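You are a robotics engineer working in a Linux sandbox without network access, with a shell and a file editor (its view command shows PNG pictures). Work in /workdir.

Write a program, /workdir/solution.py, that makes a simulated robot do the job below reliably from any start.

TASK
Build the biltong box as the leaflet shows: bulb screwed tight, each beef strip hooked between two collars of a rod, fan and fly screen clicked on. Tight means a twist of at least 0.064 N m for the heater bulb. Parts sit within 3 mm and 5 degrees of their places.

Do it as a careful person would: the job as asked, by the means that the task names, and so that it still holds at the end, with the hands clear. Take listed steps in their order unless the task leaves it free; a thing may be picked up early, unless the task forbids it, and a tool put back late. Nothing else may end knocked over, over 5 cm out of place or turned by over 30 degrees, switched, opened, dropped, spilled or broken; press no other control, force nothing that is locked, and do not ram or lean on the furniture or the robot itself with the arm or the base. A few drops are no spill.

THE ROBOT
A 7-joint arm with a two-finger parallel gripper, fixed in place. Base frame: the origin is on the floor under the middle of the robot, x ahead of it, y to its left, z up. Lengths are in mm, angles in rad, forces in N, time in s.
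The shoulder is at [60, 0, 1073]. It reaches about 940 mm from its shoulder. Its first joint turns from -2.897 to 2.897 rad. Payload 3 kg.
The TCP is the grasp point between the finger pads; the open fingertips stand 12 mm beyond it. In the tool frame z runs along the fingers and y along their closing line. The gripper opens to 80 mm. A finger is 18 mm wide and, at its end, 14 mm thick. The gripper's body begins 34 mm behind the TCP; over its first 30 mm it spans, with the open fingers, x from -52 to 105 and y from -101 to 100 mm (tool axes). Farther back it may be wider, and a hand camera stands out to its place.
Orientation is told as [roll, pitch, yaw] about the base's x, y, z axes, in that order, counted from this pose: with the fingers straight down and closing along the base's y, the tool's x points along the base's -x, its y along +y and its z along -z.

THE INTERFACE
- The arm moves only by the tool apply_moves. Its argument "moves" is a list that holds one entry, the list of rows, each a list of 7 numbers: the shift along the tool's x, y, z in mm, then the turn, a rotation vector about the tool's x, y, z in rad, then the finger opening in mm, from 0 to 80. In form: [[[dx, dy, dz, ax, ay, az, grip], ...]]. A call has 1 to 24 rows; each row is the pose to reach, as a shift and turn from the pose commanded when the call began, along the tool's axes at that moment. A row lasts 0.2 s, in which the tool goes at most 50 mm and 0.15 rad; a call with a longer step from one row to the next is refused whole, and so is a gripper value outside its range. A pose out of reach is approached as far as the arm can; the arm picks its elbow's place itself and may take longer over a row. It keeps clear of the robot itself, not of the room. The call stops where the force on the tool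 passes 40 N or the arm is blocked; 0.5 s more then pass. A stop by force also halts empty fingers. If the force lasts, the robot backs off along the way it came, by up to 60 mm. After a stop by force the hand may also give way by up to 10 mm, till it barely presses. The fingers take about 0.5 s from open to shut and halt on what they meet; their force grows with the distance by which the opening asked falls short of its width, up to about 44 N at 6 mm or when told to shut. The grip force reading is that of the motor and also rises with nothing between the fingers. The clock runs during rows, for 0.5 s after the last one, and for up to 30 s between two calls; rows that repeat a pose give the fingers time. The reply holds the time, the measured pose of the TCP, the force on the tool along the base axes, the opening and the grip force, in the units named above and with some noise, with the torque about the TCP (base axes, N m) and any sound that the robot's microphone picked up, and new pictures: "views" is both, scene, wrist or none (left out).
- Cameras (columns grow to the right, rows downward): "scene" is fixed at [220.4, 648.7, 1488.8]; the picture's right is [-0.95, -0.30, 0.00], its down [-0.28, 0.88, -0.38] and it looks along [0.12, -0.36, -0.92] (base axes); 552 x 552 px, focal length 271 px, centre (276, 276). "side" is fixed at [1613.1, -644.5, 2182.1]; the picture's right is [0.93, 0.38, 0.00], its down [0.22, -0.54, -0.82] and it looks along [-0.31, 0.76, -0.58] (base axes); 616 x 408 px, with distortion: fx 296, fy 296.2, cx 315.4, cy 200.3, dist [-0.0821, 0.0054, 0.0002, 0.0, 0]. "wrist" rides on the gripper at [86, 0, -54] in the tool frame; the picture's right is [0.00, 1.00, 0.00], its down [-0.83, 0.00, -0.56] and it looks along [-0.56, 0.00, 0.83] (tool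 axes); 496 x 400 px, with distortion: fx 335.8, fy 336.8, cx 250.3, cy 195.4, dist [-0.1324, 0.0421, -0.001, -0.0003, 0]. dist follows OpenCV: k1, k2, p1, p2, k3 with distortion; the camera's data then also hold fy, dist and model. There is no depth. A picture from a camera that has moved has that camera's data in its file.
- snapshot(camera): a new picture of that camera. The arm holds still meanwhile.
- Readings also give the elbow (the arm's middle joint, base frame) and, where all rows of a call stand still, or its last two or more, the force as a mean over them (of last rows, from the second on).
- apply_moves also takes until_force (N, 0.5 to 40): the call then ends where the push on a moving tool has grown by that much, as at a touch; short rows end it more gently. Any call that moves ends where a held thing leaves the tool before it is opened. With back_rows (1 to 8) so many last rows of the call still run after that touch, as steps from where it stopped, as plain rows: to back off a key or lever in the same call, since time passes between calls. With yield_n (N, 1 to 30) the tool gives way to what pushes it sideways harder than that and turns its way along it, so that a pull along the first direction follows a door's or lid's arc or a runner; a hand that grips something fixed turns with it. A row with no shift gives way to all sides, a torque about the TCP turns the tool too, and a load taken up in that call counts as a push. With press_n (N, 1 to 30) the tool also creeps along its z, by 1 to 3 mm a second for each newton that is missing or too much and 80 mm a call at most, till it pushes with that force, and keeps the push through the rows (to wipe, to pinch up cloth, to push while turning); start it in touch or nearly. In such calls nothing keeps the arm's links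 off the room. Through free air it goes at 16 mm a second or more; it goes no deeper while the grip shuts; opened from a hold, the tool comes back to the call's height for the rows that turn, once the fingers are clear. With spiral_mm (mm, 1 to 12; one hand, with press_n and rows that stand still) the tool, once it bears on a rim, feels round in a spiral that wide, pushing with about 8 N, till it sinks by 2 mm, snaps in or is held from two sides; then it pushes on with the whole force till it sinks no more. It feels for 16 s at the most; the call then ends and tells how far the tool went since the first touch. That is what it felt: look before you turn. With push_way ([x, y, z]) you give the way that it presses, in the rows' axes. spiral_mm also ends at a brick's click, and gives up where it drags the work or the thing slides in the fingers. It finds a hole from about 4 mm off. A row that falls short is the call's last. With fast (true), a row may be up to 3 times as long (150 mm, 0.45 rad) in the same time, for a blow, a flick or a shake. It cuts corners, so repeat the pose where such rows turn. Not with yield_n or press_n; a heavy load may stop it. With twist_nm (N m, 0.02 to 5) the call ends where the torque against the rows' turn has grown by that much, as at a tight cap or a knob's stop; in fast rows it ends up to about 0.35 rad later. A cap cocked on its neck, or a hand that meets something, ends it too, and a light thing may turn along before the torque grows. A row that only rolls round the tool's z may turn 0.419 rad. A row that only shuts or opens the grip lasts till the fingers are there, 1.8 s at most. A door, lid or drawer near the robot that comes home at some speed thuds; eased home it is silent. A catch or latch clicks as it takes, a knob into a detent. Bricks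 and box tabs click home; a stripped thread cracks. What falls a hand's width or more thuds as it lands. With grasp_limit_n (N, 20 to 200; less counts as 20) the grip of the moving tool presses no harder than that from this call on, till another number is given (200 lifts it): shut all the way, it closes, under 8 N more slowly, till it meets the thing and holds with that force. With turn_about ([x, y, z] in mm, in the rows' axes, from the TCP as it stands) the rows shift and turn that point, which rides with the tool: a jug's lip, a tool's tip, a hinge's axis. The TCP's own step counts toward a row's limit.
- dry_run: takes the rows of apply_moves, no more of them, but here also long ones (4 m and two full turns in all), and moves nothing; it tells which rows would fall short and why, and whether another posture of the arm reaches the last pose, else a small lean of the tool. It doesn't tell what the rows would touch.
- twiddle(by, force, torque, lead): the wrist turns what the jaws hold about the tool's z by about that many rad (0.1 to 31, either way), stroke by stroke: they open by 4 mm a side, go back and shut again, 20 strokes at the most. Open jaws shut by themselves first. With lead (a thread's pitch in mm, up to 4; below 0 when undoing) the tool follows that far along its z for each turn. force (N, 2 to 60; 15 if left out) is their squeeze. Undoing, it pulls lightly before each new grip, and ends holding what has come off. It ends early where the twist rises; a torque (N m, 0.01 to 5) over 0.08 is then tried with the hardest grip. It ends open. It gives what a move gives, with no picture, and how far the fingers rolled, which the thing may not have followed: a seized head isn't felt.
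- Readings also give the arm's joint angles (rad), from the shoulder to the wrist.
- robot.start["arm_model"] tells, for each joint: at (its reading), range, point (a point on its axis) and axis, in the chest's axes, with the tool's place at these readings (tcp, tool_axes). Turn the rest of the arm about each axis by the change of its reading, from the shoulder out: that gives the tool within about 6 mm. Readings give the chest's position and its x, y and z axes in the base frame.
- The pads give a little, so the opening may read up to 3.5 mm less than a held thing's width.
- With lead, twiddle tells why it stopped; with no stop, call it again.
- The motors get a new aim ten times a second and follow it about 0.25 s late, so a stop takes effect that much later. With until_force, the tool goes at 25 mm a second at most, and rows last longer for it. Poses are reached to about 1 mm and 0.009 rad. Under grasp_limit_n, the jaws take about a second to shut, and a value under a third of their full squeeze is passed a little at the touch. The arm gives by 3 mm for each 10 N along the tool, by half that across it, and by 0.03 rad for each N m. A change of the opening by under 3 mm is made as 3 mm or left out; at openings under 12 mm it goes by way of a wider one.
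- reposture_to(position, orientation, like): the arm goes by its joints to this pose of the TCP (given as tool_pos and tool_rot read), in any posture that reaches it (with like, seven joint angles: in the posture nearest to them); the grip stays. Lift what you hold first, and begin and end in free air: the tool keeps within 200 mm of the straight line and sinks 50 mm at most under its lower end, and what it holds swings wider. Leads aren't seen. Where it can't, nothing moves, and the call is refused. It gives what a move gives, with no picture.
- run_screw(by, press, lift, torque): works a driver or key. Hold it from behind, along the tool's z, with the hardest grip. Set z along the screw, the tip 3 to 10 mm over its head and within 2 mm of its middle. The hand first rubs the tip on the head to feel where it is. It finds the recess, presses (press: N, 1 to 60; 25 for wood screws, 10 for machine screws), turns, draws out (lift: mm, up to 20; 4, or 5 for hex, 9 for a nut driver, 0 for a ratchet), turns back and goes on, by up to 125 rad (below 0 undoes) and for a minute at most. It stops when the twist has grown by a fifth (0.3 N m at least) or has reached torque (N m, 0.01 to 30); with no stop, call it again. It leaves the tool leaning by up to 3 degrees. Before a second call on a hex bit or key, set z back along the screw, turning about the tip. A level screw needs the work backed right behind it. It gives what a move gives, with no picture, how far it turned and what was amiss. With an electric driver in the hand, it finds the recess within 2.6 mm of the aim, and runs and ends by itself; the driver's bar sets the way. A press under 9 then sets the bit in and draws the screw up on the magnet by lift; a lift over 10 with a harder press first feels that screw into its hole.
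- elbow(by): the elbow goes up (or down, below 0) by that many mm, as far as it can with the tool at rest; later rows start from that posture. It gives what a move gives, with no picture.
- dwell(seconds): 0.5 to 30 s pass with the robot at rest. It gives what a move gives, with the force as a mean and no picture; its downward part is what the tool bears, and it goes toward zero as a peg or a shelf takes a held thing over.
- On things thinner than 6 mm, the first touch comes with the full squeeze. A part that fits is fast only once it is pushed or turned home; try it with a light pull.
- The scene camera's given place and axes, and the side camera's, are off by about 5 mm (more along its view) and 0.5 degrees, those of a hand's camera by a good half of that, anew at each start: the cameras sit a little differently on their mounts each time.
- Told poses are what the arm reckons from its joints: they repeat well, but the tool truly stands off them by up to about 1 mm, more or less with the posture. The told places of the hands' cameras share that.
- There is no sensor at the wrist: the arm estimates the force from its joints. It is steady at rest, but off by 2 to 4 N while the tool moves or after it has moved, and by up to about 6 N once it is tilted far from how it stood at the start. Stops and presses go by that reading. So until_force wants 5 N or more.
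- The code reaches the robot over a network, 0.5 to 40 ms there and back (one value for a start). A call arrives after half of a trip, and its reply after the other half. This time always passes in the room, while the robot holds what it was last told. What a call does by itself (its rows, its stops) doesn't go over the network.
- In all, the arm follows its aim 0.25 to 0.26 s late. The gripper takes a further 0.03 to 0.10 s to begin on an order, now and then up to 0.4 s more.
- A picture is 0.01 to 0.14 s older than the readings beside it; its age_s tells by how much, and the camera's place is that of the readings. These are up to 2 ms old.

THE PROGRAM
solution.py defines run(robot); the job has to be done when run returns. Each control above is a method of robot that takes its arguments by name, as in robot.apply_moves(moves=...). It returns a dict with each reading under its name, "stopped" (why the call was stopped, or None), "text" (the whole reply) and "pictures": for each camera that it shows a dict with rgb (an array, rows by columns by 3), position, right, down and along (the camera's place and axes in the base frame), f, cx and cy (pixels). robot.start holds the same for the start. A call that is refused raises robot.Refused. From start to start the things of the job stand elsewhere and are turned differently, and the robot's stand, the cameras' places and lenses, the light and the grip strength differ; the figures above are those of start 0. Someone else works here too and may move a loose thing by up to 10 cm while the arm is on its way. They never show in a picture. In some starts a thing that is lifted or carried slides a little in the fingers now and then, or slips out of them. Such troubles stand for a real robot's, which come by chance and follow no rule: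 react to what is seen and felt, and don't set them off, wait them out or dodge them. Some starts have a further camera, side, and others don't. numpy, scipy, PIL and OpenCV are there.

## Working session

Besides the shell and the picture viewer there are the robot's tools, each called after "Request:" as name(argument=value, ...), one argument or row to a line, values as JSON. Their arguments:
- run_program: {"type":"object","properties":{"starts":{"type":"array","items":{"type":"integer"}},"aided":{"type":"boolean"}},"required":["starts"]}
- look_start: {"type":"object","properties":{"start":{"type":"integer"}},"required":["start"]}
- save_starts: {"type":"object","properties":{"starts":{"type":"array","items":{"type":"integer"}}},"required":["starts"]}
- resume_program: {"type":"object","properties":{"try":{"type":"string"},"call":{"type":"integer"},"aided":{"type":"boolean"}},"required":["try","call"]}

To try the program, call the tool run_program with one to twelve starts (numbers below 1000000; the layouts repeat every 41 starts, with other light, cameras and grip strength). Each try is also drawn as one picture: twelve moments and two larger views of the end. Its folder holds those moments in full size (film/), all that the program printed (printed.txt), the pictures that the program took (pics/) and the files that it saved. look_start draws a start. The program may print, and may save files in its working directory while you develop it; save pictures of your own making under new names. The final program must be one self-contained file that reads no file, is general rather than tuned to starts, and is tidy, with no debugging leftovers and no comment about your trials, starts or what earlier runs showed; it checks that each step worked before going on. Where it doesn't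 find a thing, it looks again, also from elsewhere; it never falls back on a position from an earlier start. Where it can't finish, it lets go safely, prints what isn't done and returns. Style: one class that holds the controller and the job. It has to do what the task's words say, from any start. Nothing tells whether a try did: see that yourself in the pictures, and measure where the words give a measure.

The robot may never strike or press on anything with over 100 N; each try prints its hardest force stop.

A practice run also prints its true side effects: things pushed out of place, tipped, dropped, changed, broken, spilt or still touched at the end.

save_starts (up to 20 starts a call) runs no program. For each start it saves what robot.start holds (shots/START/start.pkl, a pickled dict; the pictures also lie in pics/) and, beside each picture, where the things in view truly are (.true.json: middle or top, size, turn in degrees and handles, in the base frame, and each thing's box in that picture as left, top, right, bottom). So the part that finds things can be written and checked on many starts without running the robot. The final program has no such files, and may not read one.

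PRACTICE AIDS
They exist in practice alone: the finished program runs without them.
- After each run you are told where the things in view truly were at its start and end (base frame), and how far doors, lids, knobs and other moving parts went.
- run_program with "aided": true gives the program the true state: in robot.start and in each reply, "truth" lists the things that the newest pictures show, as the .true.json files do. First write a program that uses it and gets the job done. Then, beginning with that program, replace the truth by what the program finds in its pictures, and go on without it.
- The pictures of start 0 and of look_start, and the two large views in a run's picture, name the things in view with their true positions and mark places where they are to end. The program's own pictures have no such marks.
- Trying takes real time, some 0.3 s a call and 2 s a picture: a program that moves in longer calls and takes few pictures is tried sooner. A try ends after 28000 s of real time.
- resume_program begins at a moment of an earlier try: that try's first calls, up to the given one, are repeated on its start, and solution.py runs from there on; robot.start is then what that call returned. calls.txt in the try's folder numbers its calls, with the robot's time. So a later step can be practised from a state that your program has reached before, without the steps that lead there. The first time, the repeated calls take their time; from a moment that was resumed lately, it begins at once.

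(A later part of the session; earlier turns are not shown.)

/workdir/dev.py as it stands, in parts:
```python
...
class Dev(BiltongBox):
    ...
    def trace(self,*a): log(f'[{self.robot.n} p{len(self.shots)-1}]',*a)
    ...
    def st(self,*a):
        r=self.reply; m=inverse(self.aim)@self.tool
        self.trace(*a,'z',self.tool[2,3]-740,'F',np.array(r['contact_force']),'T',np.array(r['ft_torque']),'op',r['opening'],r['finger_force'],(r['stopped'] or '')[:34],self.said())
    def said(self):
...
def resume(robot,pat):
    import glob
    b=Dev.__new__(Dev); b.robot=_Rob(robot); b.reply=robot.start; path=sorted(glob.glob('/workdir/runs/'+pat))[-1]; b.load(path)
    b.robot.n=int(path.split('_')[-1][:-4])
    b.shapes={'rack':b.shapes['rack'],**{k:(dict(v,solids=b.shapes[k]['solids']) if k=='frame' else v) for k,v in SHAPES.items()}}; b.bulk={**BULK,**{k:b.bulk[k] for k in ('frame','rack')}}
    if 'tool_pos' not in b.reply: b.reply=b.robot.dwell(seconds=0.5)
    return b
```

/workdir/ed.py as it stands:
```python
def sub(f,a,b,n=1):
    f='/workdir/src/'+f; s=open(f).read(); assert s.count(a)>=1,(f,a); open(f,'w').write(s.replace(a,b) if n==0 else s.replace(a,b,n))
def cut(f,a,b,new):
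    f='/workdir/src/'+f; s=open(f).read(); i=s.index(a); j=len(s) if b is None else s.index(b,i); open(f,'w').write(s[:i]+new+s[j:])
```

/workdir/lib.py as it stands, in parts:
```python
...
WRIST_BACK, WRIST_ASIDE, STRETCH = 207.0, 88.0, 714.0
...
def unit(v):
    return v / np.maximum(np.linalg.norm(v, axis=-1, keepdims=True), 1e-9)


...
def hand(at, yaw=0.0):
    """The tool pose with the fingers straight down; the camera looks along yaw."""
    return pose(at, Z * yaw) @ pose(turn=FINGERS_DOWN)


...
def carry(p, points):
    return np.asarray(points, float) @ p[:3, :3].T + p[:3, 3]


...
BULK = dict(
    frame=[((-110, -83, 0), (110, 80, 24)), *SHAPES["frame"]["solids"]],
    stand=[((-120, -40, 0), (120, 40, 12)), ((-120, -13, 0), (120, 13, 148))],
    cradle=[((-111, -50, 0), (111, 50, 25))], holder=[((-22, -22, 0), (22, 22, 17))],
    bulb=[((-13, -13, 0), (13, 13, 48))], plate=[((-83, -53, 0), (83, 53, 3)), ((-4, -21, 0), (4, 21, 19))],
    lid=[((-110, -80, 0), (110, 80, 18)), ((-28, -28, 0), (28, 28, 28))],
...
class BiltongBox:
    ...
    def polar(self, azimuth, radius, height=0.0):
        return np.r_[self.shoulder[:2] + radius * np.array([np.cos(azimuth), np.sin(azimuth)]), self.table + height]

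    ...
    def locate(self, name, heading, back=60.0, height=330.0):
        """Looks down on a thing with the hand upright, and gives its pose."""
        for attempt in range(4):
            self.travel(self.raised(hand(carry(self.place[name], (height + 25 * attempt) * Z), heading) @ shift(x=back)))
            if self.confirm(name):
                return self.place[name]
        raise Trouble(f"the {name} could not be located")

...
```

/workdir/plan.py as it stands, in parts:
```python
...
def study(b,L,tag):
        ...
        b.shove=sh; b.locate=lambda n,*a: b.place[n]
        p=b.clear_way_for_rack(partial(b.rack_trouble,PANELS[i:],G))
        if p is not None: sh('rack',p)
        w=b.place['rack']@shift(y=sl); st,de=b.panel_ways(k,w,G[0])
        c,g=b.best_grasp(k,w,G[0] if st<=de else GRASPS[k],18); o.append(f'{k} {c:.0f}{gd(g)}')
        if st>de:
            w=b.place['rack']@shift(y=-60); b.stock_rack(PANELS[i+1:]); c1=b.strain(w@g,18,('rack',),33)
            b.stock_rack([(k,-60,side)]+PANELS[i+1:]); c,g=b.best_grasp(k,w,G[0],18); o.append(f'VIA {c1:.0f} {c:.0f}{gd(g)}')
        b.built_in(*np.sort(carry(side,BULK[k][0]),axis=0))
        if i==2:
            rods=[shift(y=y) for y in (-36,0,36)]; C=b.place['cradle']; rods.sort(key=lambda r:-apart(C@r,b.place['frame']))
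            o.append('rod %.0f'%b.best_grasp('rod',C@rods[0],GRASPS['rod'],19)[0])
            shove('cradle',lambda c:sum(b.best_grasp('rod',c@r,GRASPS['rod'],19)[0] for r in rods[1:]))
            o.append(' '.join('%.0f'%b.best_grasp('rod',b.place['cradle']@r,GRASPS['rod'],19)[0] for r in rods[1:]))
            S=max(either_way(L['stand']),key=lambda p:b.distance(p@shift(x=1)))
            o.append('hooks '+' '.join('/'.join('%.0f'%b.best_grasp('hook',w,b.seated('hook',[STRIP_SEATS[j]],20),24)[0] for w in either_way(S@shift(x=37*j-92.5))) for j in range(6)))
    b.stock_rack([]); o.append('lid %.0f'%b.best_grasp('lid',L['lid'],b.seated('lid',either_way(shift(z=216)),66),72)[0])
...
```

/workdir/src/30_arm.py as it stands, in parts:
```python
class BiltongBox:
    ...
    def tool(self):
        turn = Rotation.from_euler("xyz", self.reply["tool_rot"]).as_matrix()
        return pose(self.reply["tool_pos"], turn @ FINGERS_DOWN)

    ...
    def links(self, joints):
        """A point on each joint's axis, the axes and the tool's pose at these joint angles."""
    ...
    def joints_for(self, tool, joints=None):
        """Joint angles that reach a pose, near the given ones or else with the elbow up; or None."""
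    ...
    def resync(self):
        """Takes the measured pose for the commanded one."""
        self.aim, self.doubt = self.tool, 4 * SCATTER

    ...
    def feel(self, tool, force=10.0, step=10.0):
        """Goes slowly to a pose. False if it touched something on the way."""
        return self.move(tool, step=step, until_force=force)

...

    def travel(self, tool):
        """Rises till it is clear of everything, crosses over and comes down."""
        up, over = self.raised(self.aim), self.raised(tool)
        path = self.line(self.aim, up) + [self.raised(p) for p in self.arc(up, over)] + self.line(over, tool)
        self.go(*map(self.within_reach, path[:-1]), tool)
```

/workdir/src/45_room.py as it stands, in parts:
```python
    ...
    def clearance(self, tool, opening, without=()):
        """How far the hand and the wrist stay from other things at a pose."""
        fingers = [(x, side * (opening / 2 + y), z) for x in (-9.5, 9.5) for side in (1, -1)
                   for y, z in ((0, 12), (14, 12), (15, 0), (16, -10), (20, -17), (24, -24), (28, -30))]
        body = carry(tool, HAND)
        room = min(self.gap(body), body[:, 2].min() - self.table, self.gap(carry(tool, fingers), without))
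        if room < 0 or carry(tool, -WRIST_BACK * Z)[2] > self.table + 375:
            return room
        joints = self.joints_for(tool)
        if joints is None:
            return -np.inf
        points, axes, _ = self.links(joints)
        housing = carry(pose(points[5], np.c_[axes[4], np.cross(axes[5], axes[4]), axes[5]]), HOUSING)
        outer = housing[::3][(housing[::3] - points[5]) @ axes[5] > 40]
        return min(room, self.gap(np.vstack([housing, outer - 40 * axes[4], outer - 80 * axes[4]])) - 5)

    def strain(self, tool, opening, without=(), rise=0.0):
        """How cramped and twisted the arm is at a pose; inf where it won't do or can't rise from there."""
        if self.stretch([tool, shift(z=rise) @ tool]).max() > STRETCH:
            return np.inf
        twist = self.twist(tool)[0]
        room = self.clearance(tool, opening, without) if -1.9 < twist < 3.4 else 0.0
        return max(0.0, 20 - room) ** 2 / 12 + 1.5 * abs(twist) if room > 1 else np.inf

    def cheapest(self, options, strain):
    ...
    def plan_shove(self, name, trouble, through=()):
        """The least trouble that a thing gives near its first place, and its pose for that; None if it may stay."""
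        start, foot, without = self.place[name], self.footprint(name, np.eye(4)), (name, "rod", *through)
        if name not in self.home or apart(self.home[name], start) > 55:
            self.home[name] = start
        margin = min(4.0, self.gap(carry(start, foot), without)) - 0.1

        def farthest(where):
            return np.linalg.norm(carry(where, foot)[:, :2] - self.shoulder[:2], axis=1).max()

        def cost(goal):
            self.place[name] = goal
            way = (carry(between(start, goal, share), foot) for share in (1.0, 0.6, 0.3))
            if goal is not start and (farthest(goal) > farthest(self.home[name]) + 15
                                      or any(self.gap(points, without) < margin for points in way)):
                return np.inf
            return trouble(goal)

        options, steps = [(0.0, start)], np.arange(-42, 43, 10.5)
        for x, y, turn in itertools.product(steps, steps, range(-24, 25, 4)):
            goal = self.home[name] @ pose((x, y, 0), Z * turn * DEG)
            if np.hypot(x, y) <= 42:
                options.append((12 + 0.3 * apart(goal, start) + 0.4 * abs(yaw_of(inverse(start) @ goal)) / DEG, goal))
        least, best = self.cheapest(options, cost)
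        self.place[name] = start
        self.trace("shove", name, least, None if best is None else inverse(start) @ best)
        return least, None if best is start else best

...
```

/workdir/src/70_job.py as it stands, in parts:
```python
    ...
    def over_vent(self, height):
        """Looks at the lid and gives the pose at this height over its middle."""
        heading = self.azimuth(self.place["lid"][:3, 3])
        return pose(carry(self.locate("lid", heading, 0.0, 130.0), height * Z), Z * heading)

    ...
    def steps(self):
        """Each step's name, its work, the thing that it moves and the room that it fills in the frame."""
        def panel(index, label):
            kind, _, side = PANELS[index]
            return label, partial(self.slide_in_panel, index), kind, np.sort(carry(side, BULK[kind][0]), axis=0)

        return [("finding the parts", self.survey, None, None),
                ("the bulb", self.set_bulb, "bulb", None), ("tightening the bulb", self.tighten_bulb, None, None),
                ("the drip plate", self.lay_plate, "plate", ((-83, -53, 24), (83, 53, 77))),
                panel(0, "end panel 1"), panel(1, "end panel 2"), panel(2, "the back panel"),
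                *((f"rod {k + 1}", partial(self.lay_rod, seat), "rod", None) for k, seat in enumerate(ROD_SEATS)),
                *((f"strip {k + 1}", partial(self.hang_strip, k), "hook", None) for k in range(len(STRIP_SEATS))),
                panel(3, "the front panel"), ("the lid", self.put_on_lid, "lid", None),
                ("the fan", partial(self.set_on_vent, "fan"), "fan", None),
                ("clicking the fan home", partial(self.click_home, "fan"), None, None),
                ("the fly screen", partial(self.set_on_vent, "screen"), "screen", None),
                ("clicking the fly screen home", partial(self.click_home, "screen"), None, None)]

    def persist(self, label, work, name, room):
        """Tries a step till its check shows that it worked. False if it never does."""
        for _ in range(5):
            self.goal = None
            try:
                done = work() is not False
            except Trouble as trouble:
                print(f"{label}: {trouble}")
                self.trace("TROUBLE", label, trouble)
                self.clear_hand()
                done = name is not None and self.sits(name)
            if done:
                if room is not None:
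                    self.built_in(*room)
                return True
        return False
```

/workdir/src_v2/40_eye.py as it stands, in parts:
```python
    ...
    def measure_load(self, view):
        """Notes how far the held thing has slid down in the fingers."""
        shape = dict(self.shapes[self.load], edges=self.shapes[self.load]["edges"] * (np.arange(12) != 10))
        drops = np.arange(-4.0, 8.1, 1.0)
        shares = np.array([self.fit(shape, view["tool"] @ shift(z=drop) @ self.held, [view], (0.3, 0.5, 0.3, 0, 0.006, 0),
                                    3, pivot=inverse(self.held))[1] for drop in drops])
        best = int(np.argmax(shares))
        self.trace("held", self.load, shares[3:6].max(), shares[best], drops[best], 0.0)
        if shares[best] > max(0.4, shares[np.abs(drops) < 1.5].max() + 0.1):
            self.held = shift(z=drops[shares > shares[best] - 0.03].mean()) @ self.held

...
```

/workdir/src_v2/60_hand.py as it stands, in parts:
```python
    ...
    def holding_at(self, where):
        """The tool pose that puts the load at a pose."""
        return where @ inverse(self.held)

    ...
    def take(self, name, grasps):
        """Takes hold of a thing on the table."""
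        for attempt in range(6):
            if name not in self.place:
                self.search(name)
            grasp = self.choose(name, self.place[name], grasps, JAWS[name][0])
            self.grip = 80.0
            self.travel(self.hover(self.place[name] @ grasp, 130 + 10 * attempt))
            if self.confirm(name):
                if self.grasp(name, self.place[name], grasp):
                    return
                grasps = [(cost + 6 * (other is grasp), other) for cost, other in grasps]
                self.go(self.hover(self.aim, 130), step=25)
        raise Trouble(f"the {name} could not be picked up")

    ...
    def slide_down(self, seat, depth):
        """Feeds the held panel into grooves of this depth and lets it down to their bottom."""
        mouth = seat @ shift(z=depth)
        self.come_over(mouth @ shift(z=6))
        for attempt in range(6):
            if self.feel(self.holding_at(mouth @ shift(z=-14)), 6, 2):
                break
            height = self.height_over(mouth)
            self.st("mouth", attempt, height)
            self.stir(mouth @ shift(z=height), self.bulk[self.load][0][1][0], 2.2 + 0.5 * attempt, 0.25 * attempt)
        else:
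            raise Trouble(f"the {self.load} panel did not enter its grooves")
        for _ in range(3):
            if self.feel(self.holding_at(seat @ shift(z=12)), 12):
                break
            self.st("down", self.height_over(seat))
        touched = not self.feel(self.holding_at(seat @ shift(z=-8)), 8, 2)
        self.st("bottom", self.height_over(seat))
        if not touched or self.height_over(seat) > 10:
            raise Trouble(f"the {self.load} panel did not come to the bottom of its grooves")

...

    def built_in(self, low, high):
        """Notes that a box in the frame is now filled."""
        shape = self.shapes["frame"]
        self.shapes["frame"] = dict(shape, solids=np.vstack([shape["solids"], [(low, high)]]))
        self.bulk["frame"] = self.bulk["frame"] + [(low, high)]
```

```bash
cd /workdir; python3 - <<'E'
from ed import *
sub('45_room.py','''        if room < 0 or carry(tool, -WRIST_BACK * Z)[2] > self.table + 375:
''','''        if room < 0 or carry(tool, -WRIST_BACK * Z)[2] - 160 * np.hypot(*tool[:2, 2]) > self.table + 310:
''')
sub('45_room.py','''if -1.9 < twist < 3.4 else 0.0
        return max(0.0, 20 - room) ** 2 / 12 + 1.5 * abs(twist) if room > 1 else np.inf
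''','''if -2.25 < twist < 3.82 else 0.0
        if room <= 1:
            return np.inf
        return max(0.0, 20 - room) ** 2 / 12 + 1.5 * abs(twist) + 12 * (not -1.9 < twist < 3.4)
''')
sub('45_room.py','options, steps = [(0.0, start)], np.arange(-42, 43, 10.5)','options, steps = [(0.0, start)], np.linspace(-42, 42, 9 if name in ("frame", "rack") else 5)')
sub('30_arm.py','''    def travel(self, tool):''','''    def right_elbow(self):
        """Brings the elbow back over the line from shoulder to wrist if it has swung aside."""
        wrist = self.links(np.array(self.reply["joint angles"]))[0][5]
        if abs((self.reply["elbow"] - self.shoulder) @ unit(np.cross(Z, wrist - self.shoulder))) > 25:
            azimuth = self.azimuth(wrist)
            self.travel(hand(self.polar(azimuth, 600, 400), azimuth))
            self.trace("ELBOW", self.reply["joint angles"])
            with contextlib.suppress(self.robot.Refused):
                self.reply = self.robot.reposture_to(position=self.reply["tool_pos"], orientation=self.reply["tool_rot"],
                                                     like=self.joints_for(self.aim).tolist())
            self.resync()

    def travel(self, tool):''')
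sub('40_eye.py','if shares[best] > max(0.4, shares[np.abs(drops) < 1.5].max() + 0.1):','if abs(drops[best]) > 2.5 and shares[best] > max(0.4, shares[np.abs(drops) < 1.5].max() + 0.1):')
sub('60_hand.py','''        for attempt in range(6):
            if self.feel(self.holding_at(mouth''','''        for attempt in range(8):
            if self.feel(self.holding_at(mouth''')
sub('60_hand.py','2.2 + 0.5 * attempt, 0.25 * attempt)','2.2 + 0.3 * attempt, 0.7 + 0.2 * attempt)')
sub('60_hand.py','''    def built_in(self, low, high):
        """Notes that a box in the frame is now filled."""
        shape = self.shapes["frame"]
        self.shapes["frame"] = dict(shape, solids=np.vstack([shape["solids"], [(low, high)]]))
        self.bulk["frame"] = self.bulk["frame"] + [(low, high)]
''','''    def built_in(self, name, low, high):
        """Notes that a box in or on a thing is now filled."""
        self.shapes[name] = dict(self.shapes[name], solids=np.vstack([self.shapes[name]["solids"], [(low, high)]]))
        self.bulk[name] = self.bulk[name] + [(low, high)]
''')
sub('70_job.py','''kind, np.sort(carry(side, BULK[kind][0]), axis=0)''','''kind, ("frame", *np.sort(carry(side, BULK[kind][0]), axis=0))''')
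sub('70_job.py','''"plate", ((-83, -53, 24), (83, 53, 77))),''','''"plate", ("frame", (-83, -53, 24), (83, 53, 77))),''')
sub('70_job.py','''"fan"), "fan", None),''','''"fan"), "fan", ("lid", (-21, -21, 28), (21, 21, 50))),''')
sub('70_job.py','''self.locate("lid", heading, 0.0, 130.0)''','''self.locate("lid", heading, 25.0, 150.0)''')
sub('70_job.py','''            try:
                done = work() is not False
''','''            try:
                self.right_elbow()
                done = work() is not False
''')
s=open('plan.py').read().replace("b.built_in(*np","b.built_in('frame',*np"); open('plan.py','w').write(s)
s=open('dev.py').read().replace("(dict(v,solids=b.shapes[k]['solids']) if k=='frame' else v)","(dict(v,solids=b.shapes[k]['solids']) if k in('frame','lid') else v)").replace("for k in ('frame','rack')}}","for k in ('frame','rack','lid')}}")
s=s.replace("'op',r['opening'],r['finger_force'],","'op',r['opening'],r['finger_force'],'q3',r['joint angles'][2],")
open('dev.py','w').write(s)
s=open('S').read().replace("('missed','TROUBLE',","('ELBOW','missed','TROUBLE',"); open('S','w').write(s)
E
./build.sh exp.py; OMP_NUM_THREADS=1 python3 plan.py 14
```

```text
14 plate 8(0, 16) rest 37 end 4(0, 0) end 4(0, 0) white 2(0, 0) rod 17 15 22 hooks 25/20 25/20 6/1 18/1 18/1 18/1 clear 2(0, 0) lid 0 61s
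```

Request:
run_program(
  starts=[1,4,5,7],
  aided=true,
)

```text
start 1: the program ran to its end; ended at 1218 s after 653 calls; force stops 0; side effects: wj strip1 broken; wj strip2 broken; picture: runs/033_start1/film.png
truly, at the start (base frame, mm): biltong box frame middle [475.0, 541.0, 852.0], turned -44.0 degrees; drip plate middle [611.0, 326.0, 749.0], turned -109.0 degrees; notched end panel middle [322.0, 684.0, 852.0], turned -27.0 degrees; notched end panel middle [340.0, 719.0, 852.0], turned -27.0 degrees; clear front panel middle [359.0, 755.0, 852.0], turned -27.0 degrees; white back panel middle [377.0, 790.0, 852.0], turned -27.0 degrees; hanging rod middle [354.0, 350.0, 758.0], turned -30.0 degrees; hanging rod middle [372.0, 381.0, 758.0], turned -30.0 degrees; hanging rod middle [389.0, 413.0, 758.0], turned -30.0 degrees; hooked beef strip middle [659.0, 154.0, 828.0], turned 45.0 degrees; hooked beef strip middle [686.0, 180.0, 828.0], turned 45.0 degrees; hooked beef strip middle [712.0, 206.0, 828.0], turned 45.0 degrees; hooked beef strip middle [738.0, 232.0, 828.0], turned 45.0 degrees; hooked beef strip middle [764.0, 258.0, 828.0], turned 45.0 degrees; hooked beef strip middle [791.0, 284.0, 828.0], turned 45.0 degrees; biltong box lid middle [168.0, 604.0, 754.0], turned -49.0 degrees
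truly, at the end (base frame, mm): biltong box frame middle [474.0, 541.0, 852.0], turned -44.0 degrees; notched end panel middle [545.0, 473.0, 864.0], turned -134.0 degrees; notched end panel middle [404.0, 612.0, 864.0], turned -134.0 degrees; clear front panel middle [427.0, 493.0, 864.0], turned -44.0 degrees; white back panel middle [524.0, 592.0, 864.0], turned -44.0 degrees; hanging rod middle [500.0, 569.0, 932.0], turned 136.0 degrees; hanging rod middle [474.0, 543.0, 932.0], turned 135.0 degrees; hanging rod middle [449.0, 517.0, 932.0], turned 136.0 degrees; biltong box lid middle [475.0, 544.0, 971.0], turned -44.0 degrees; small round fan middle [475.0, 544.0, 989.0], turned 40.0 degrees; teal fly screen middle [475.0, 544.0, 1000.0], turned -50.0 degrees; rod rest middle [373.0, 383.0, 750.0], turned -30.0 degrees; panel rack middle [333.0, 703.0, 761.0], turned -35.0 degrees; biltong box leaflet middle [785.0, 604.0, 873.0], turned -48.0 degrees
DONE

start 4: the program ran to its end; ended at 1084 s after 624 calls; force stops 0; side effects: none; picture: runs/033_start4/film.png
truly, at the start (base frame, mm): biltong box frame middle [447.0, 633.0, 852.0], turned 137.0 degrees; drip plate middle [644.0, 493.0, 749.0], turned 46.0 degrees; notched end panel middle [249.0, 812.0, 852.0], turned -67.0 degrees; notched end panel middle [286.0, 828.0, 852.0], turned -67.0 degrees; clear front panel middle [323.0, 843.0, 852.0], turned -67.0 degrees; white back panel middle [359.0, 859.0, 852.0], turned -67.0 degrees; hanging rod middle [305.0, 435.0, 758.0], turned -28.0 degrees; hanging rod middle [322.0, 467.0, 758.0], turned -28.0 degrees; hanging rod middle [338.0, 499.0, 758.0], turned -28.0 degrees; hooked beef strip middle [602.0, 286.0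, 828.0], turned 39.0 degrees; hooked beef strip middle [631.0, 309.0, 828.0], turned 39.0 degrees; hooked beef strip middle [660.0, 332.0, 828.0], turned 39.0 degrees; hooked beef strip middle [689.0, 356.0, 828.0], turned 39.0 degrees; hooked beef strip middle [718.0, 379.0, 828.0], turned 39.0 degrees; hooked beef strip middle [746.0, 402.0, 828.0], turned 39.0 degrees; biltong box lid middle [94.0, 735.0, 754.0], turned -54.0 degrees
truly, at the end (base frame, mm): biltong box frame middle [440.0, 612.0, 852.0], turned 127.0 degrees; drip plate middle [439.0, 612.0, 823.0], turned 128.0 degrees; notched end panel middle [216.0, 816.0, 852.0], turned -82.0 degrees; notched end panel middle [256.0, 820.0, 852.0], turned -82.0 degrees; clear front panel middle [295.0, 826.0, 852.0], turned -82.0 degrees; white back panel middle [335.0, 832.0, 852.0], turned -82.0 degrees; hanging rod middle [305.0, 435.0, 758.0], turned -28.0 degrees; hanging rod middle [322.0, 467.0, 758.0], turned -28.0 degrees; hanging rod middle [338.0, 499.0, 758.0], turned -28.0 degrees; hooked beef strip middle [602.0, 286.0, 828.0], turned 39.0 degrees; hooked beef strip middle [631.0, 309.0, 828.0], turned 39.0 degrees; hooked beef strip middle [660.0, 332.0, 828.0], turned 39.0 degrees; hooked beef strip middle [689.0, 356.0, 828.0], turned 39.0 degrees; hooked beef strip middle [718.0, 379.0, 828.0], turned 39.0 degrees; hooked beef strip middle [746.0, 402.0, 828.0], turned 39.0 degrees; biltong box lid middle [94.0, 735.0, 754.0], turned -54.0 degrees
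end panel 1: the end panel was not found
end panel 1: the end panel was not found
end panel 1: the end panel was not found
end panel 1: the end panel was not found
end panel 1: the end panel was not found
GAVE UP panel0

start 5: the program ran to its end; ended at 515 s after 220 calls; force stops 0; side effects: none; picture: runs/033_start5/film.png
truly, at the start (base frame, mm): biltong box frame middle [789.0, 142.0, 852.0], turned 79.0 degrees; drip plate middle [728.0, -66.0, 749.0], turned 0.0 degrees; notched end panel middle [770.0, 380.0, 852.0], turned -88.0 degrees; notched end panel middle [810.0, 381.0, 852.0], turned -88.0 degrees; clear front panel middle [850.0, 383.0, 852.0], turned -88.0 degrees; white back panel middle [889.0, 384.0, 852.0], turned -88.0 degrees; hanging rod middle [542.0, 137.0, 758.0], turned -100.0 degrees; hanging rod middle [578.0, 131.0, 758.0], turned -100.0 degrees; hanging rod middle [613.0, 125.0, 758.0], turned -100.0 degrees; hooked beef strip middle [632.0, -195.0, 828.0], turned -4.0 degrees; hooked beef strip middle [668.0, -197.0, 828.0], turned -4.0 degrees; hooked beef strip middle [705.0, -200.0, 828.0], turned -4.0 degrees; hooked beef strip middle [742.0, -202.0, 828.0], turned -4.0 degrees; hooked beef strip middle [779.0, -204.0, 828.0], turned -4.0 degrees; hooked beef strip middle [816.0, -207.0, 828.0], turned -4.0 degrees; biltong box lid middle [618.0, 430.0, 754.0], turned -74.0 degrees
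truly, at the end (base frame, mm): biltong box frame middle [767.0, 147.0, 852.0], turned 73.0 degrees; drip plate middle [728.0, -66.0, 749.0], turned 0.0 degrees; notched end panel middle [770.0, 380.0, 852.0], turned -88.0 degrees; notched end panel middle [810.0, 381.0, 852.0], turned -88.0 degrees; clear front panel middle [850.0, 383.0, 852.0], turned -88.0 degrees; white back panel middle [889.0, 384.0, 852.0], turned -88.0 degrees; hanging rod middle [542.0, 137.0, 758.0], turned -100.0 degrees; hanging rod middle [578.0, 131.0, 758.0], turned -100.0 degrees; hanging rod middle [613.0, 125.0, 758.0], turned -100.0 degrees; hooked beef strip middle [632.0, -195.0, 828.0], turned -4.0 degrees; hooked beef strip middle [668.0, -197.0, 828.0], turned -4.0 degrees; hooked beef strip middle [705.0, -200.0, 828.0], turned -4.0 degrees; hooked beef strip middle [742.0, -202.0, 828.0], turned -4.0 degrees; hooked beef strip middle [779.0, -204.0, 828.0], turned -4.0 degrees; hooked beef strip middle [816.0, -207.0, 828.0], turned -4.0 degrees; biltong box lid middle [618.0, 430.0, 754.0], turned -74.0 degrees
the drip plate: the arm was held up: it fell short
the drip plate: the arm was held up: it fell short
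the drip plate: the arm was held up: it fell short
the drip plate: the arm was held up: it fell short
the drip plate: the arm was held up: it fell short
GAVE UP plate

start 7: the program ran to its end; ended at 904 s after 475 calls; force stops 0; side effects: none; picture: runs/033_start7/film.png
truly, at the start (base frame, mm): biltong box frame middle [424.0, 427.0, 852.0], turned -27.0 degrees; drip plate middle [554.0, 263.0, 749.0], turned 43.0 degrees; notched end panel middle [280.0, 682.0, 852.0], turned -48.0 degrees; notched end panel middle [309.0, 709.0, 852.0], turned -48.0 degrees; clear front panel middle [339.0, 735.0, 852.0], turned -48.0 degrees; white back panel middle [368.0, 762.0, 852.0], turned -48.0 degrees; hanging rod middle [261.0, 262.0, 758.0], turned -46.0 degrees; hanging rod middle [287.0, 287.0, 758.0], turned -46.0 degrees; hanging rod middle [313.0, 312.0, 758.0], turned -46.0 degrees; hooked beef strip middle [572.0, 119.0, 828.0], turned 45.0 degrees; hooked beef strip middle [598.0, 145.0, 828.0], turned 45.0 degrees; hooked beef strip middle [624.0, 172.0, 828.0], turned 45.0 degrees; hooked beef strip middle [650.0, 198.0, 828.0], turned 45.0 degrees; hooked beef strip middle [676.0, 224.0, 828.0], turned 45.0 degrees; hooked beef strip middle [702.0, 251.0, 828.0], turned 45.0 degrees; biltong box lid middle [110.0, 532.0, 754.0], turned -52.0 degrees
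truly, at the end (base frame, mm): biltong box frame middle [413.0, 444.0, 852.0], turned -27.0 degrees; drip plate middle [415.0, 446.0, 823.0], turned -27.0 degrees; notched end panel middle [503.0, 401.0, 864.0], turned -117.0 degrees; notched end panel middle [231.0, 637.0, 775.0], turned -48.0 degrees; clear front panel middle [339.0, 735.0, 852.0], turned -48.0 degrees; white back panel middle [368.0, 762.0, 852.0], turned -48.0 degrees; hanging rod middle [261.0, 262.0, 758.0], turned -46.0 degrees; hanging rod middle [287.0, 287.0, 758.0], turned -46.0 degrees; hanging rod middle [313.0, 312.0, 758.0], turned -46.0 degrees; biltong box lid middle [110.0, 532.0, 754.0], turned -52.0 degrees; small round fan middle [454.0, 111.0, 755.0], turned -23.0 degrees
the drip plate: the plate slipped out of the fingers
end panel 2: the end slipped out of the fingers
end panel 2: the rack was not found
end panel 2: the rack was not found
end panel 2: the rack was not found
end panel 2: the rack was not found
GAVE UP panel1
```

```bash
cd /workdir; ./S 033
```

```text
== 033_start1
  survey@42 cal0.88 red[0.28, 0.65]
  bulb@65 c0 g16 seat-0.4 sits1.0(-0,0,-1)p17
  tight@134 tw0.314 tw0.035 tw0.0 sits0.97(-0,1,-1)p19
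  plate@176 c8 g44 seat-0.1 g44 seat6.1 seat-0.5 sits0.86(0,-0,0)p26
  panel0@220 <177 p26 ELBOW [0.613, 0.129, 0.311, 1.731, -0.04, 1.288, 0.026]> SHOVE rack 56.59[-0.0, -42.0, 0.0]-8.00 c4 c2 g44 mouth0.4 mouth0.2 bottom0.3 sits0.49(0,-0,-0)p32
  panel1@244 c2 g43 bottom-0.0 sits0.59(0,-0,-1)p36
  panel2@269 c21 g44 bottom0.2 sits0.82(0,0,1)p40
  rod0@290 c2 g44 seat-0.5 sits0.8(-1,0,-1)p44
  rod1@312 c2 g44 seat-0.2 sits0.86(-2,0,-1)p48
  rod2@348 c21 <318 p49 missed rod stopped in row 14: the force on the tool changed by as much as was asked; the comman> c21 <325 p50 missed rod stopped in row 15: the force on the tool changed by as much as was asked; the comman> c23 g43 seat-0.2 sits0.69(-2,0,-1)p54
  strip0@381 c22 c22 g44 hung-0.4 sits0.31(0,0,0)p59 sits0.87(1,0,0)p60
  strip1@410 c22 c22 g43 hung-0.8 sits0.49(1,-0,0)p65
  strip2@440 c3 c3 g43 hung-0.5 sits0.47(0,-0,-0)p70
  strip3@470 c3 c3 g43 hung-0.7 sits0.59(1,0,-0)p75
  strip4@500 c3 c3 g44 hung-0.6 sits0.45(0,-0,0)p80
  strip5@530 c3 c3 g44 hung-0.0 sits0.56(0,0,-0)p85
  panel3@554 c4 g43 bottom-0.0 sits0.75(0,-0,-0)p89
  lid@574 c1 g43 HELD(0.33,0.47,2.0,0.0)p92 seat0.8 sits0.74(1,-0,-1)p93
  fan@594 c0 g43 seat1.2 sits0.72(1,1,1)p97
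  fanclick@612 touch1.3 <611 p98 NOTE None heard: snap> pushed0.2/21N
  screen@634 <613 p98 ELBOW [0.581, 0.129, 0.346, 1.731, -0.04, 1.288, 0.026]> c25 g43 seat3.5 sits0.92(-0,-0,2)p102
  screenclick@652 touch0.9 <651 p103 NOTE None heard: snap> pushed-0.4/20N
== 033_start4
  survey@48 cal0.86 red[0.62, 0.27]
  bulb@71 c0 g17 seat-0.1 sits1.0(0,0,-1)p19
  tight@140 tw0.175 tw0.035 tw0.035 sits0.95(-0,0,-1)p21
  plate@197 SHOVE frame 52.02[0.0, 31.5, 0.0]-4.00 c0 c9 g29 seat0.1 g29 seat5.7 seat-0.7 sits0.8(-0,-0,0)p31
  ... SHOVE rack 114.73[0.0, -31.5, 0.0]-16.00 SHOVE rack 107.07[0.0, -42.0, 0.0]-12.00 c6 <290 p60 TROUBLE end panel 1 the end panel was not found> <292 p60 ELBOW [0.656, 0.161, 0.738, 1.737, -0.108, 1.285, 0.075]> <374 p87 TROUBLE end panel 1 the end panel was not found> <456 p114 TROUBLE end panel 1 the end panel was not found> <458 p114 ELBOW [0.646, 0.166, 0.756, 1.731, -0.122, 1.293, 0.082]> <540 p141 TROUBLE end panel 1 the end panel was not found> <622 p168 TROUBLE end panel 1 the end panel was not found> <623 p168 GAVE UP>
== 033_start5
  survey@51 cal0.9 red[0.56, 0.28]
  bulb@74 c0 g17 seat-0.4 sits0.97(0,0,-1)p20
  tight@145 <75 p20 ELBOW [0.497, 0.129, -0.305, 1.731, 0.04, 1.288, -0.026]> tw0.314 tw0.017 tw0.0 sits0.97(-0,1,-0)p22
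  ... SHOVE frame 53.87[10.5, 31.5, 0.0]0.00 c1 <154 p23 TROUBLE the drip plate the arm was held up: it fell short> SHOVE frame 50.14[-6.88, 28.8, 0.22]-2.43 c1 <170 p26 TROUBLE the drip plate the arm was held up: it fell short> SHOVE frame 48.52[-3.58, 25.61, 0.22]1.18 c1 <186 p29 TROUBLE the drip plate the arm was held up: it fell short> SHOVE frame 47.99[-2.82, 23.22, 0.22]1.71 c1 <202 p32 TROUBLE the drip plate the arm was held up: it fell short> SHOVE frame 47.04[-2.36, 20.36, 0.22]1.50 c1 <218 p35 TROUBLE the drip plate the arm was held up: it fell short> <219 p35 GAVE UP>
== 033_start7
  survey@42 cal0.82 red[0.23, 0.59]
  bulb@67 <43 p12 ELBOW [0.463, 0.176, 0.799, 1.728, -0.133, 1.3, 0.091]> c2 g18 seat5.3 sits0.95(-0,0,-0)p17
  tight@136 tw0.157 tw0.017 tw0.035 sits0.95(-0,-0,-1)p19
  plate@200 SHOVE frame 43.93[-21.0, 10.5, 0.0]-0.00 c0 c20 g33 <155 p22 NOTE stopped in row 4: the held thing left the tool; the commanded pose is now the measured one> <155 p22 TROUBLE the drip plate the plate slipped out of the fingers> c20 g32 seat2.9 g32 seat7.3 seat7.2 seat-0.6 sits0.84(1,1,-1)p29
  panel0@226 <201 p29 ELBOW [0.445, 0.133, 0.463, 1.742, -0.059, 1.279, 0.037]> c2 g33 bottom0.1 sits0.56(0,-0,-0)p33
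  ... c2 g32 <237 p35 NOTE stopped in row 7: the held thing left the tool; the commanded pose is now the measured one> <237 p35 TROUBLE end panel 2 the end slipped out of the fingers> <239 p35 ELBOW [0.838, 0.129, 0.405, 1.74, -0.054, 1.279, 0.033]> <297 p54 TROUBLE end panel 2 the rack was not found> <355 p73 TROUBLE end panel 2 the rack was not found> <413 p92 TROUBLE end panel 2 the rack was not found> <415 p92 ELBOW [0.377, 0.15, 0.653, 1.735, -0.091, 1.286, 0.063]> <473 p111 TROUBLE end panel 2 the rack was not found> <474 p111 GAVE UP>
```

View /workdir/runs/033_start7/film.png

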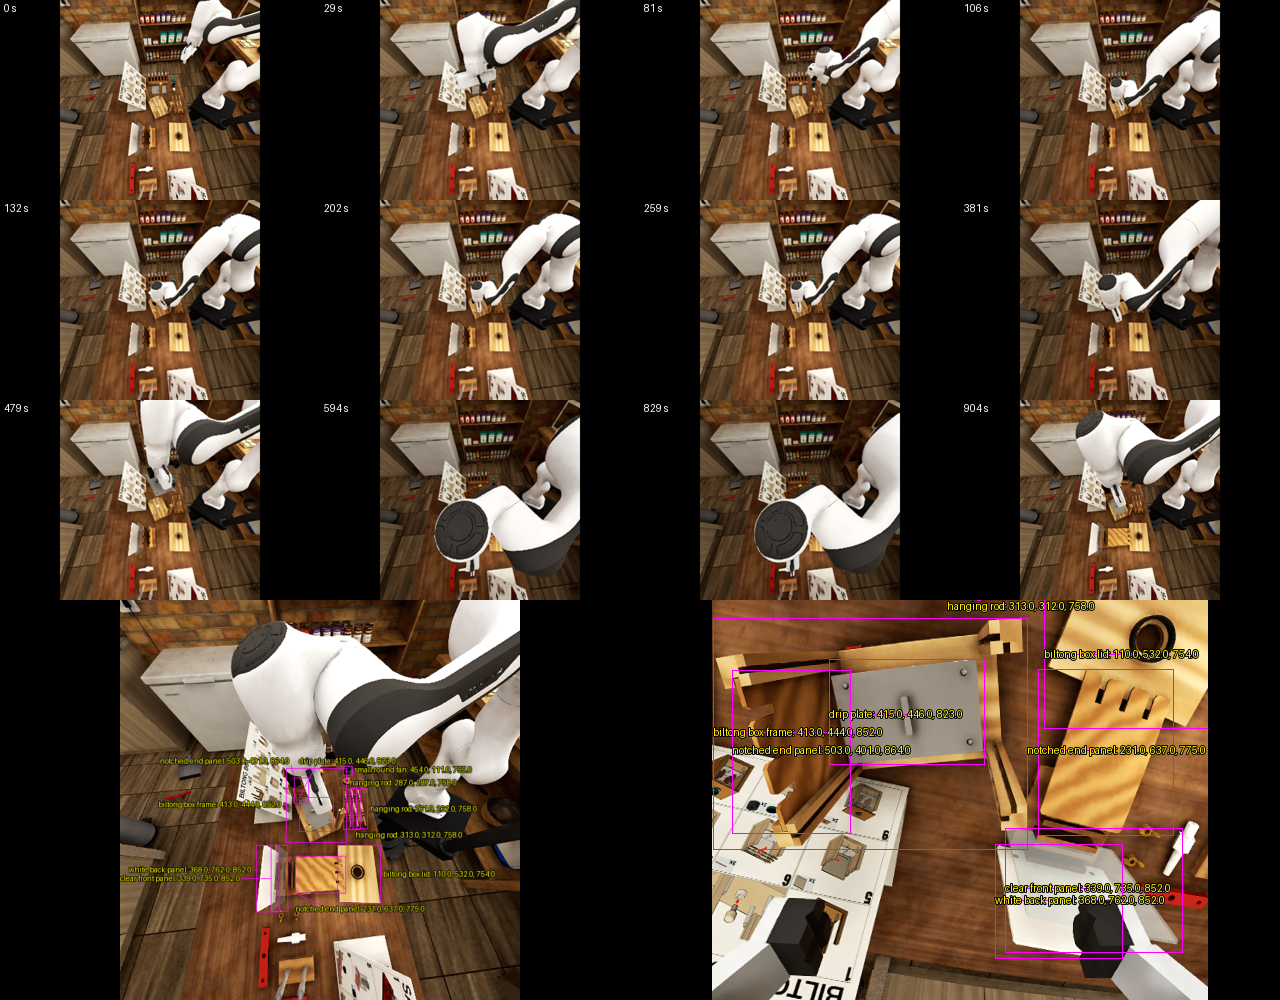

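```bash
cd /workdir; sed -n '150,158p;230,240p' runs/033_start7/calls.txt | cut -c1-400; cat runs/033_start1/printed.txt; ls runs/033_start1 | head -50; grep -n "broken" -r runs/033_start1/*.txt | head
```

```text
150 408.2 s apply_moves
151 408.2 s snapshot
152 409.5 s apply_moves
153 415.3 s apply_moves
154 416.4 s apply_moves
155 417.6 s apply_moves
156 426.3 s apply_moves
157 430.2 s apply_moves
158 431.1 s apply_moves
230 574.6 s apply_moves
231 576.3 s apply_moves
232 576.3 s snapshot
233 578.8 s apply_moves
234 580.1 s apply_moves
235 582.0 s apply_moves
236 583.1 s apply_moves
237 584.8 s apply_moves
238 585.5 s apply_moves
239 588.2 s apply_moves
240 589.6 s reposture_to
DONE
calls.txt
film
film.png
log.txt
pics
printed.txt
shots.pkl
solution.py
state_bulb_65.pkl
state_fan_594.pkl
state_fanclick_612.pkl
state_lid_574.pkl
state_panel0_220.pkl
state_panel1_244.pkl
state_panel2_269.pkl
state_panel3_554.pkl
state_plate_176.pkl
state_rod0_290.pkl
state_rod1_312.pkl
state_rod2_348.pkl
state_screen_634.pkl
state_screenclick_652.pkl
state_strip0_381.pkl
state_strip1_410.pkl
state_strip2_440.pkl
state_strip3_470.pkl
state_strip4_500.pkl
state_strip5_530.pkl
state_survey_42.pkl
state_tight_134.pkl
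```

```bash
cd /workdir; awk '/DUMP rod1/,/DUMP strip3/' runs/033_start1/log.txt | cut -c1-210
```

```text
[312 p48] DUMP rod1
[312 p48] chose rod 20.63 [66.    1.04 22.49] yaw -0.00 z [0.0, -0.2079, -0.9781]
[316 p49] rod 0.88 [389.31 413.51 739.54] yaw 150.27 z [0.0, 0.0, 1.0]
[318 p49] missed rod stopped in row 14: the force on the tool changed by as much as was asked; the commanded pose now lies on the row's line, as far along as the tool got
[319 p49] chose rod 21.06 [66.    1.04 22.49] yaw 180.00 z [0.0, -0.2079, -0.9781]
[323 p50] rod 0.92 [389.51 413.5  739.54] yaw 150.23 z [0.0, 0.0, 1.0]
[325 p50] missed rod stopped in row 15: the force on the tool changed by as much as was asked; the commanded pose now lies on the row's line, as far along as the tool got
[326 p50] chose rod 22.54 [ 0.    1.55 22.36] yaw -0.00 z [0.0, -0.309, -0.9511]
[330 p51] rod 0.88 [389.26 413.83 739.54] yaw 150.22 z [0.0, 0.0, 1.0]
[333 p51] took rod z 23.5 F [-0.2 -3.3  7.5] T [ 0.24 -0.07  0.01] op 10.7 43.6 q3 0.14  
[333 p51] shove cradle 0.0 [-0.  0.  0.] yaw 0.00 z [0.0, 0.0, 1.0]
[338 p52] held rod 0.61 0.61 0.0 0.0
[338 p52] TRUE rod [-0.64 -0.2  -0.37]
[338 p52] frame 0.71 [474.4  542.35 739.54] yaw -44.42 z [0.0, 0.0, 1.0]
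[341 p53] held rod 0.63 0.63 0.0 0.0
[341 p53] TRUE rod [-0.2   0.1  -0.46]
[343 p53] seat 0 -0.2 z 197.5 F [ 0.5 -2.9  3.9] T [ 0.16 -0.12 -0.07] op 10.7 44.0 q3 0.25 stopped in row 14: the force on th 
[348 p54] sits rod 0.69 [-1.5   0.13 -1.02] yaw -0.11 z [-0.0048, 0.0002, 1.0]
[348 p54] DUMP rod2
[352 p55] hook 0.85 [656.71 155.49 739.54] yaw 44.76 z [0.0087, -0.0073, 0.9999]
[352 p55] hook 0.68 [657.52 155.02 739.53] yaw -134.52 z [0.0042, -0.005, 1.0]
[352 p55] chose hook 21.81 [  0.   0. 147.] yaw 180.00 z [0.0, 0.0, -1.0]
[355 p56] hook 0.72 [656.74 156.03 739.17] yaw 45.20 z [0.0105, -0.0126, 0.9999]
[355 p56] hook 0.62 [656.96 155.62 739.26] yaw -134.34 z [0.0086, -0.01, 0.9999]
[355 p56] chose hook 21.82 [  0.   0. 147.] yaw 180.00 z [0.0, 0.0, -1.0]
[359 p56] took hook z 145.9 F [ 2.  -3.1  2.3] T [0.33 0.03 0.06] op 11.6 44.1 q3 -0.09  
[365 p57] held hook 0.57 0.57 1.0 0.0
[365 p57] TRUE hook [ 0.03 -0.92 -1.76]
[365 p57] frame 0.68 [474.26 542.44 739.54] yaw -44.44 z [0.0, 0.0, 1.0]
[368 p58] held hook 0.58 0.58 1.0 0.0
[368 p58] TRUE hook [-0.04 -1.27 -1.16]
[373 p58] hung -0.4 z 212.5 F [ 1.6 -2.   3.4] T [ 0.28  0.01 -0.09] op 11.3 43.7 q3 0.23 stopped in row 9: the force on the 
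[378 p59] sits hook 0.31 [0.04 0.15 0.02] yaw -0.05 z [-0.0005, -0.0059, 1.0]
[381 p60] sits hook 0.87 [0.94 0.16 0.28] yaw 0.06 z [0.0007, 0.0006, 1.0]
[381 p60] DUMP strip0
[384 p61] hook 0.87 [682.99 181.33 739.55] yaw 44.80 z [0.0055, -0.0028, 1.0]
[384 p61] hook 0.66 [683.93 180.18 739.52] yaw -134.16 z [0.0018, 0.0024, 1.0]
[384 p61] chose hook 21.59 [  0.   0. 147.] yaw 180.00 z [0.0, 0.0, -1.0]
[387 p62] hook 0.82 [681.72 183.51 739.25] yaw 45.76 z [0.0183, -0.0213, 0.9996]
[387 p62] hook 0.58 [683.1  181.11 739.26] yaw -134.17 z [0.0087, -0.0051, 0.9999]
[387 p62] chose hook 21.62 [  0.   0. 147.] yaw 180.00 z [0.0, 0.0, -1.0]
[391 p62] took hook z 146.4 F [ 3.2 -2.3  3.4] T [ 0.15  0.03 -0.1 ] op 10.4 43.8 q3 -0.1  
[397 p63] held hook 0.47 0.47 -1.0 0.0
[397 p63] TRUE hook [ 0.01 -0.42 -2.21]
[397 p63] frame 0.65 [474.63 542.5  739.54] yaw -44.45 z [0.0, 0.0, 1.0]
[400 p64] held hook 0.42 0.42 0.0 0.0
[400 p64] TRUE hook [-0.79 -0.76 -1.11]
[405 p64] hung -0.85 z 212.5 F [ 0.6 -0.5  2.9] T [ 0.17 -0.02  0.06] op 10.1 44.3 q3 0.23 stopped in row 10: the force on th 
[410 p65] sits hook 0.49 [ 0.59 -0.16  0.11] yaw 0.01 z [0.0043, -0.005, 1.0]
[410 p65] DUMP strip1
[414 p66] hook 0.9 [708.59 207.55 739.57] yaw 44.54 z [0.009, -0.0023, 1.0]
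[414 p66] hook 0.67 [710.02 206.52 739.52] yaw -134.27 z [0.0011, 0.0033, 1.0]
[414 p66] chose hook 2.97 [  0.   0. 147.] yaw 180.00 z [0.0, 0.0, -1.0]
[417 p67] hook 0.82 [707.23 209.53 739.18] yaw 45.26 z [0.0229, -0.0193, 0.9996]
[417 p67] hook 0.59 [708.43 207.74 739.08] yaw -134.04 z [0.0146, -0.007, 0.9999]
[417 p67] chose hook 2.99 [  0.   0. 147.] yaw 180.00 z [0.0, 0.0, -1.0]
[421 p67] took hook z 146.7 F [ 2.8 -2.   4. ] T [ 0.25 -0.07 -0.02] op 10.4 43.9 q3 -0.12  
[427 p68] held hook 0.47 0.47 1.0 0.0
[427 p68] TRUE hook [-0.03 -0.81 -1.5 ]
[427 p68] frame 0.67 [474.38 542.58 739.54] yaw -44.45 z [0.0, 0.0, 1.0]
[430 p69] held hook 0.56 0.56 1.0 0.0
[430 p69] TRUE hook [ 0.67 -0.38 -2.1 ]
[435 p69] hung -0.53 z 213.2 F [ 1.4 -2.   3.1] T [0.41 0.04 0.01] op 10.1 44.0 q3 0.22 stopped in row 10: the force on th 
[440 p70] sits hook 0.47 [ 0.36 -0.43 -0.36] yaw -0.06 z [-0.001, -0.0048, 1.0]
[440 p70] DUMP strip2
[444 p71] hook 0.87 [734.96 233.52 739.58] yaw 44.69 z [0.0088, -0.0021, 1.0]
[444 p71] hook 0.67 [736.18 232.59 739.52] yaw -134.13 z [0.0027, 0.0024, 1.0]
[444 p71] chose hook 2.75 [  0.   0. 147.] yaw 180.00 z [0.0, 0.0, -1.0]
[447 p72] hook 0.83 [733.02 235.56 739.31] yaw 45.25 z [0.0258, -0.0194, 0.9995]
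[447 p72] hook 0.57 [734.61 233.66 739.24] yaw -134.09 z [0.0149, -0.0064, 0.9999]
[447 p72] chose hook 2.77 [  0.   0. 147.] yaw 180.00 z [0.0, 0.0, -1.0]
[451 p72] took hook z 147.0 F [ 0.9 -3.5  2.7] T [ 0.3  -0.24  0.07] op 11.0 43.9 q3 -0.06  
[457 p73] held hook 0.57 0.57 0.0 0.0
[457 p73] TRUE hook [-0.68 -0.56 -2.07]
[457 p73] frame 0.7 [474.21 542.65 739.54] yaw -44.44 z [0.0, 0.0, 1.0]
[460 p74] held hook 0.56 0.56 -1.0 0.0
[460 p74] TRUE hook [-0.5  -0.98 -1.96]
[465 p74] hung -0.7 z 213.2 F [ 0.  -1.   2.6] T [ 0.19 -0.21  0.04] op 11.0 44.4 q3 0.27 stopped in row 9: the force on the 
[470 p75] sits hook 0.59 [ 0.68  0.25 -0.39] yaw -0.02 z [0.0054, -0.0055, 1.0]
[470 p75] DUMP strip3
```

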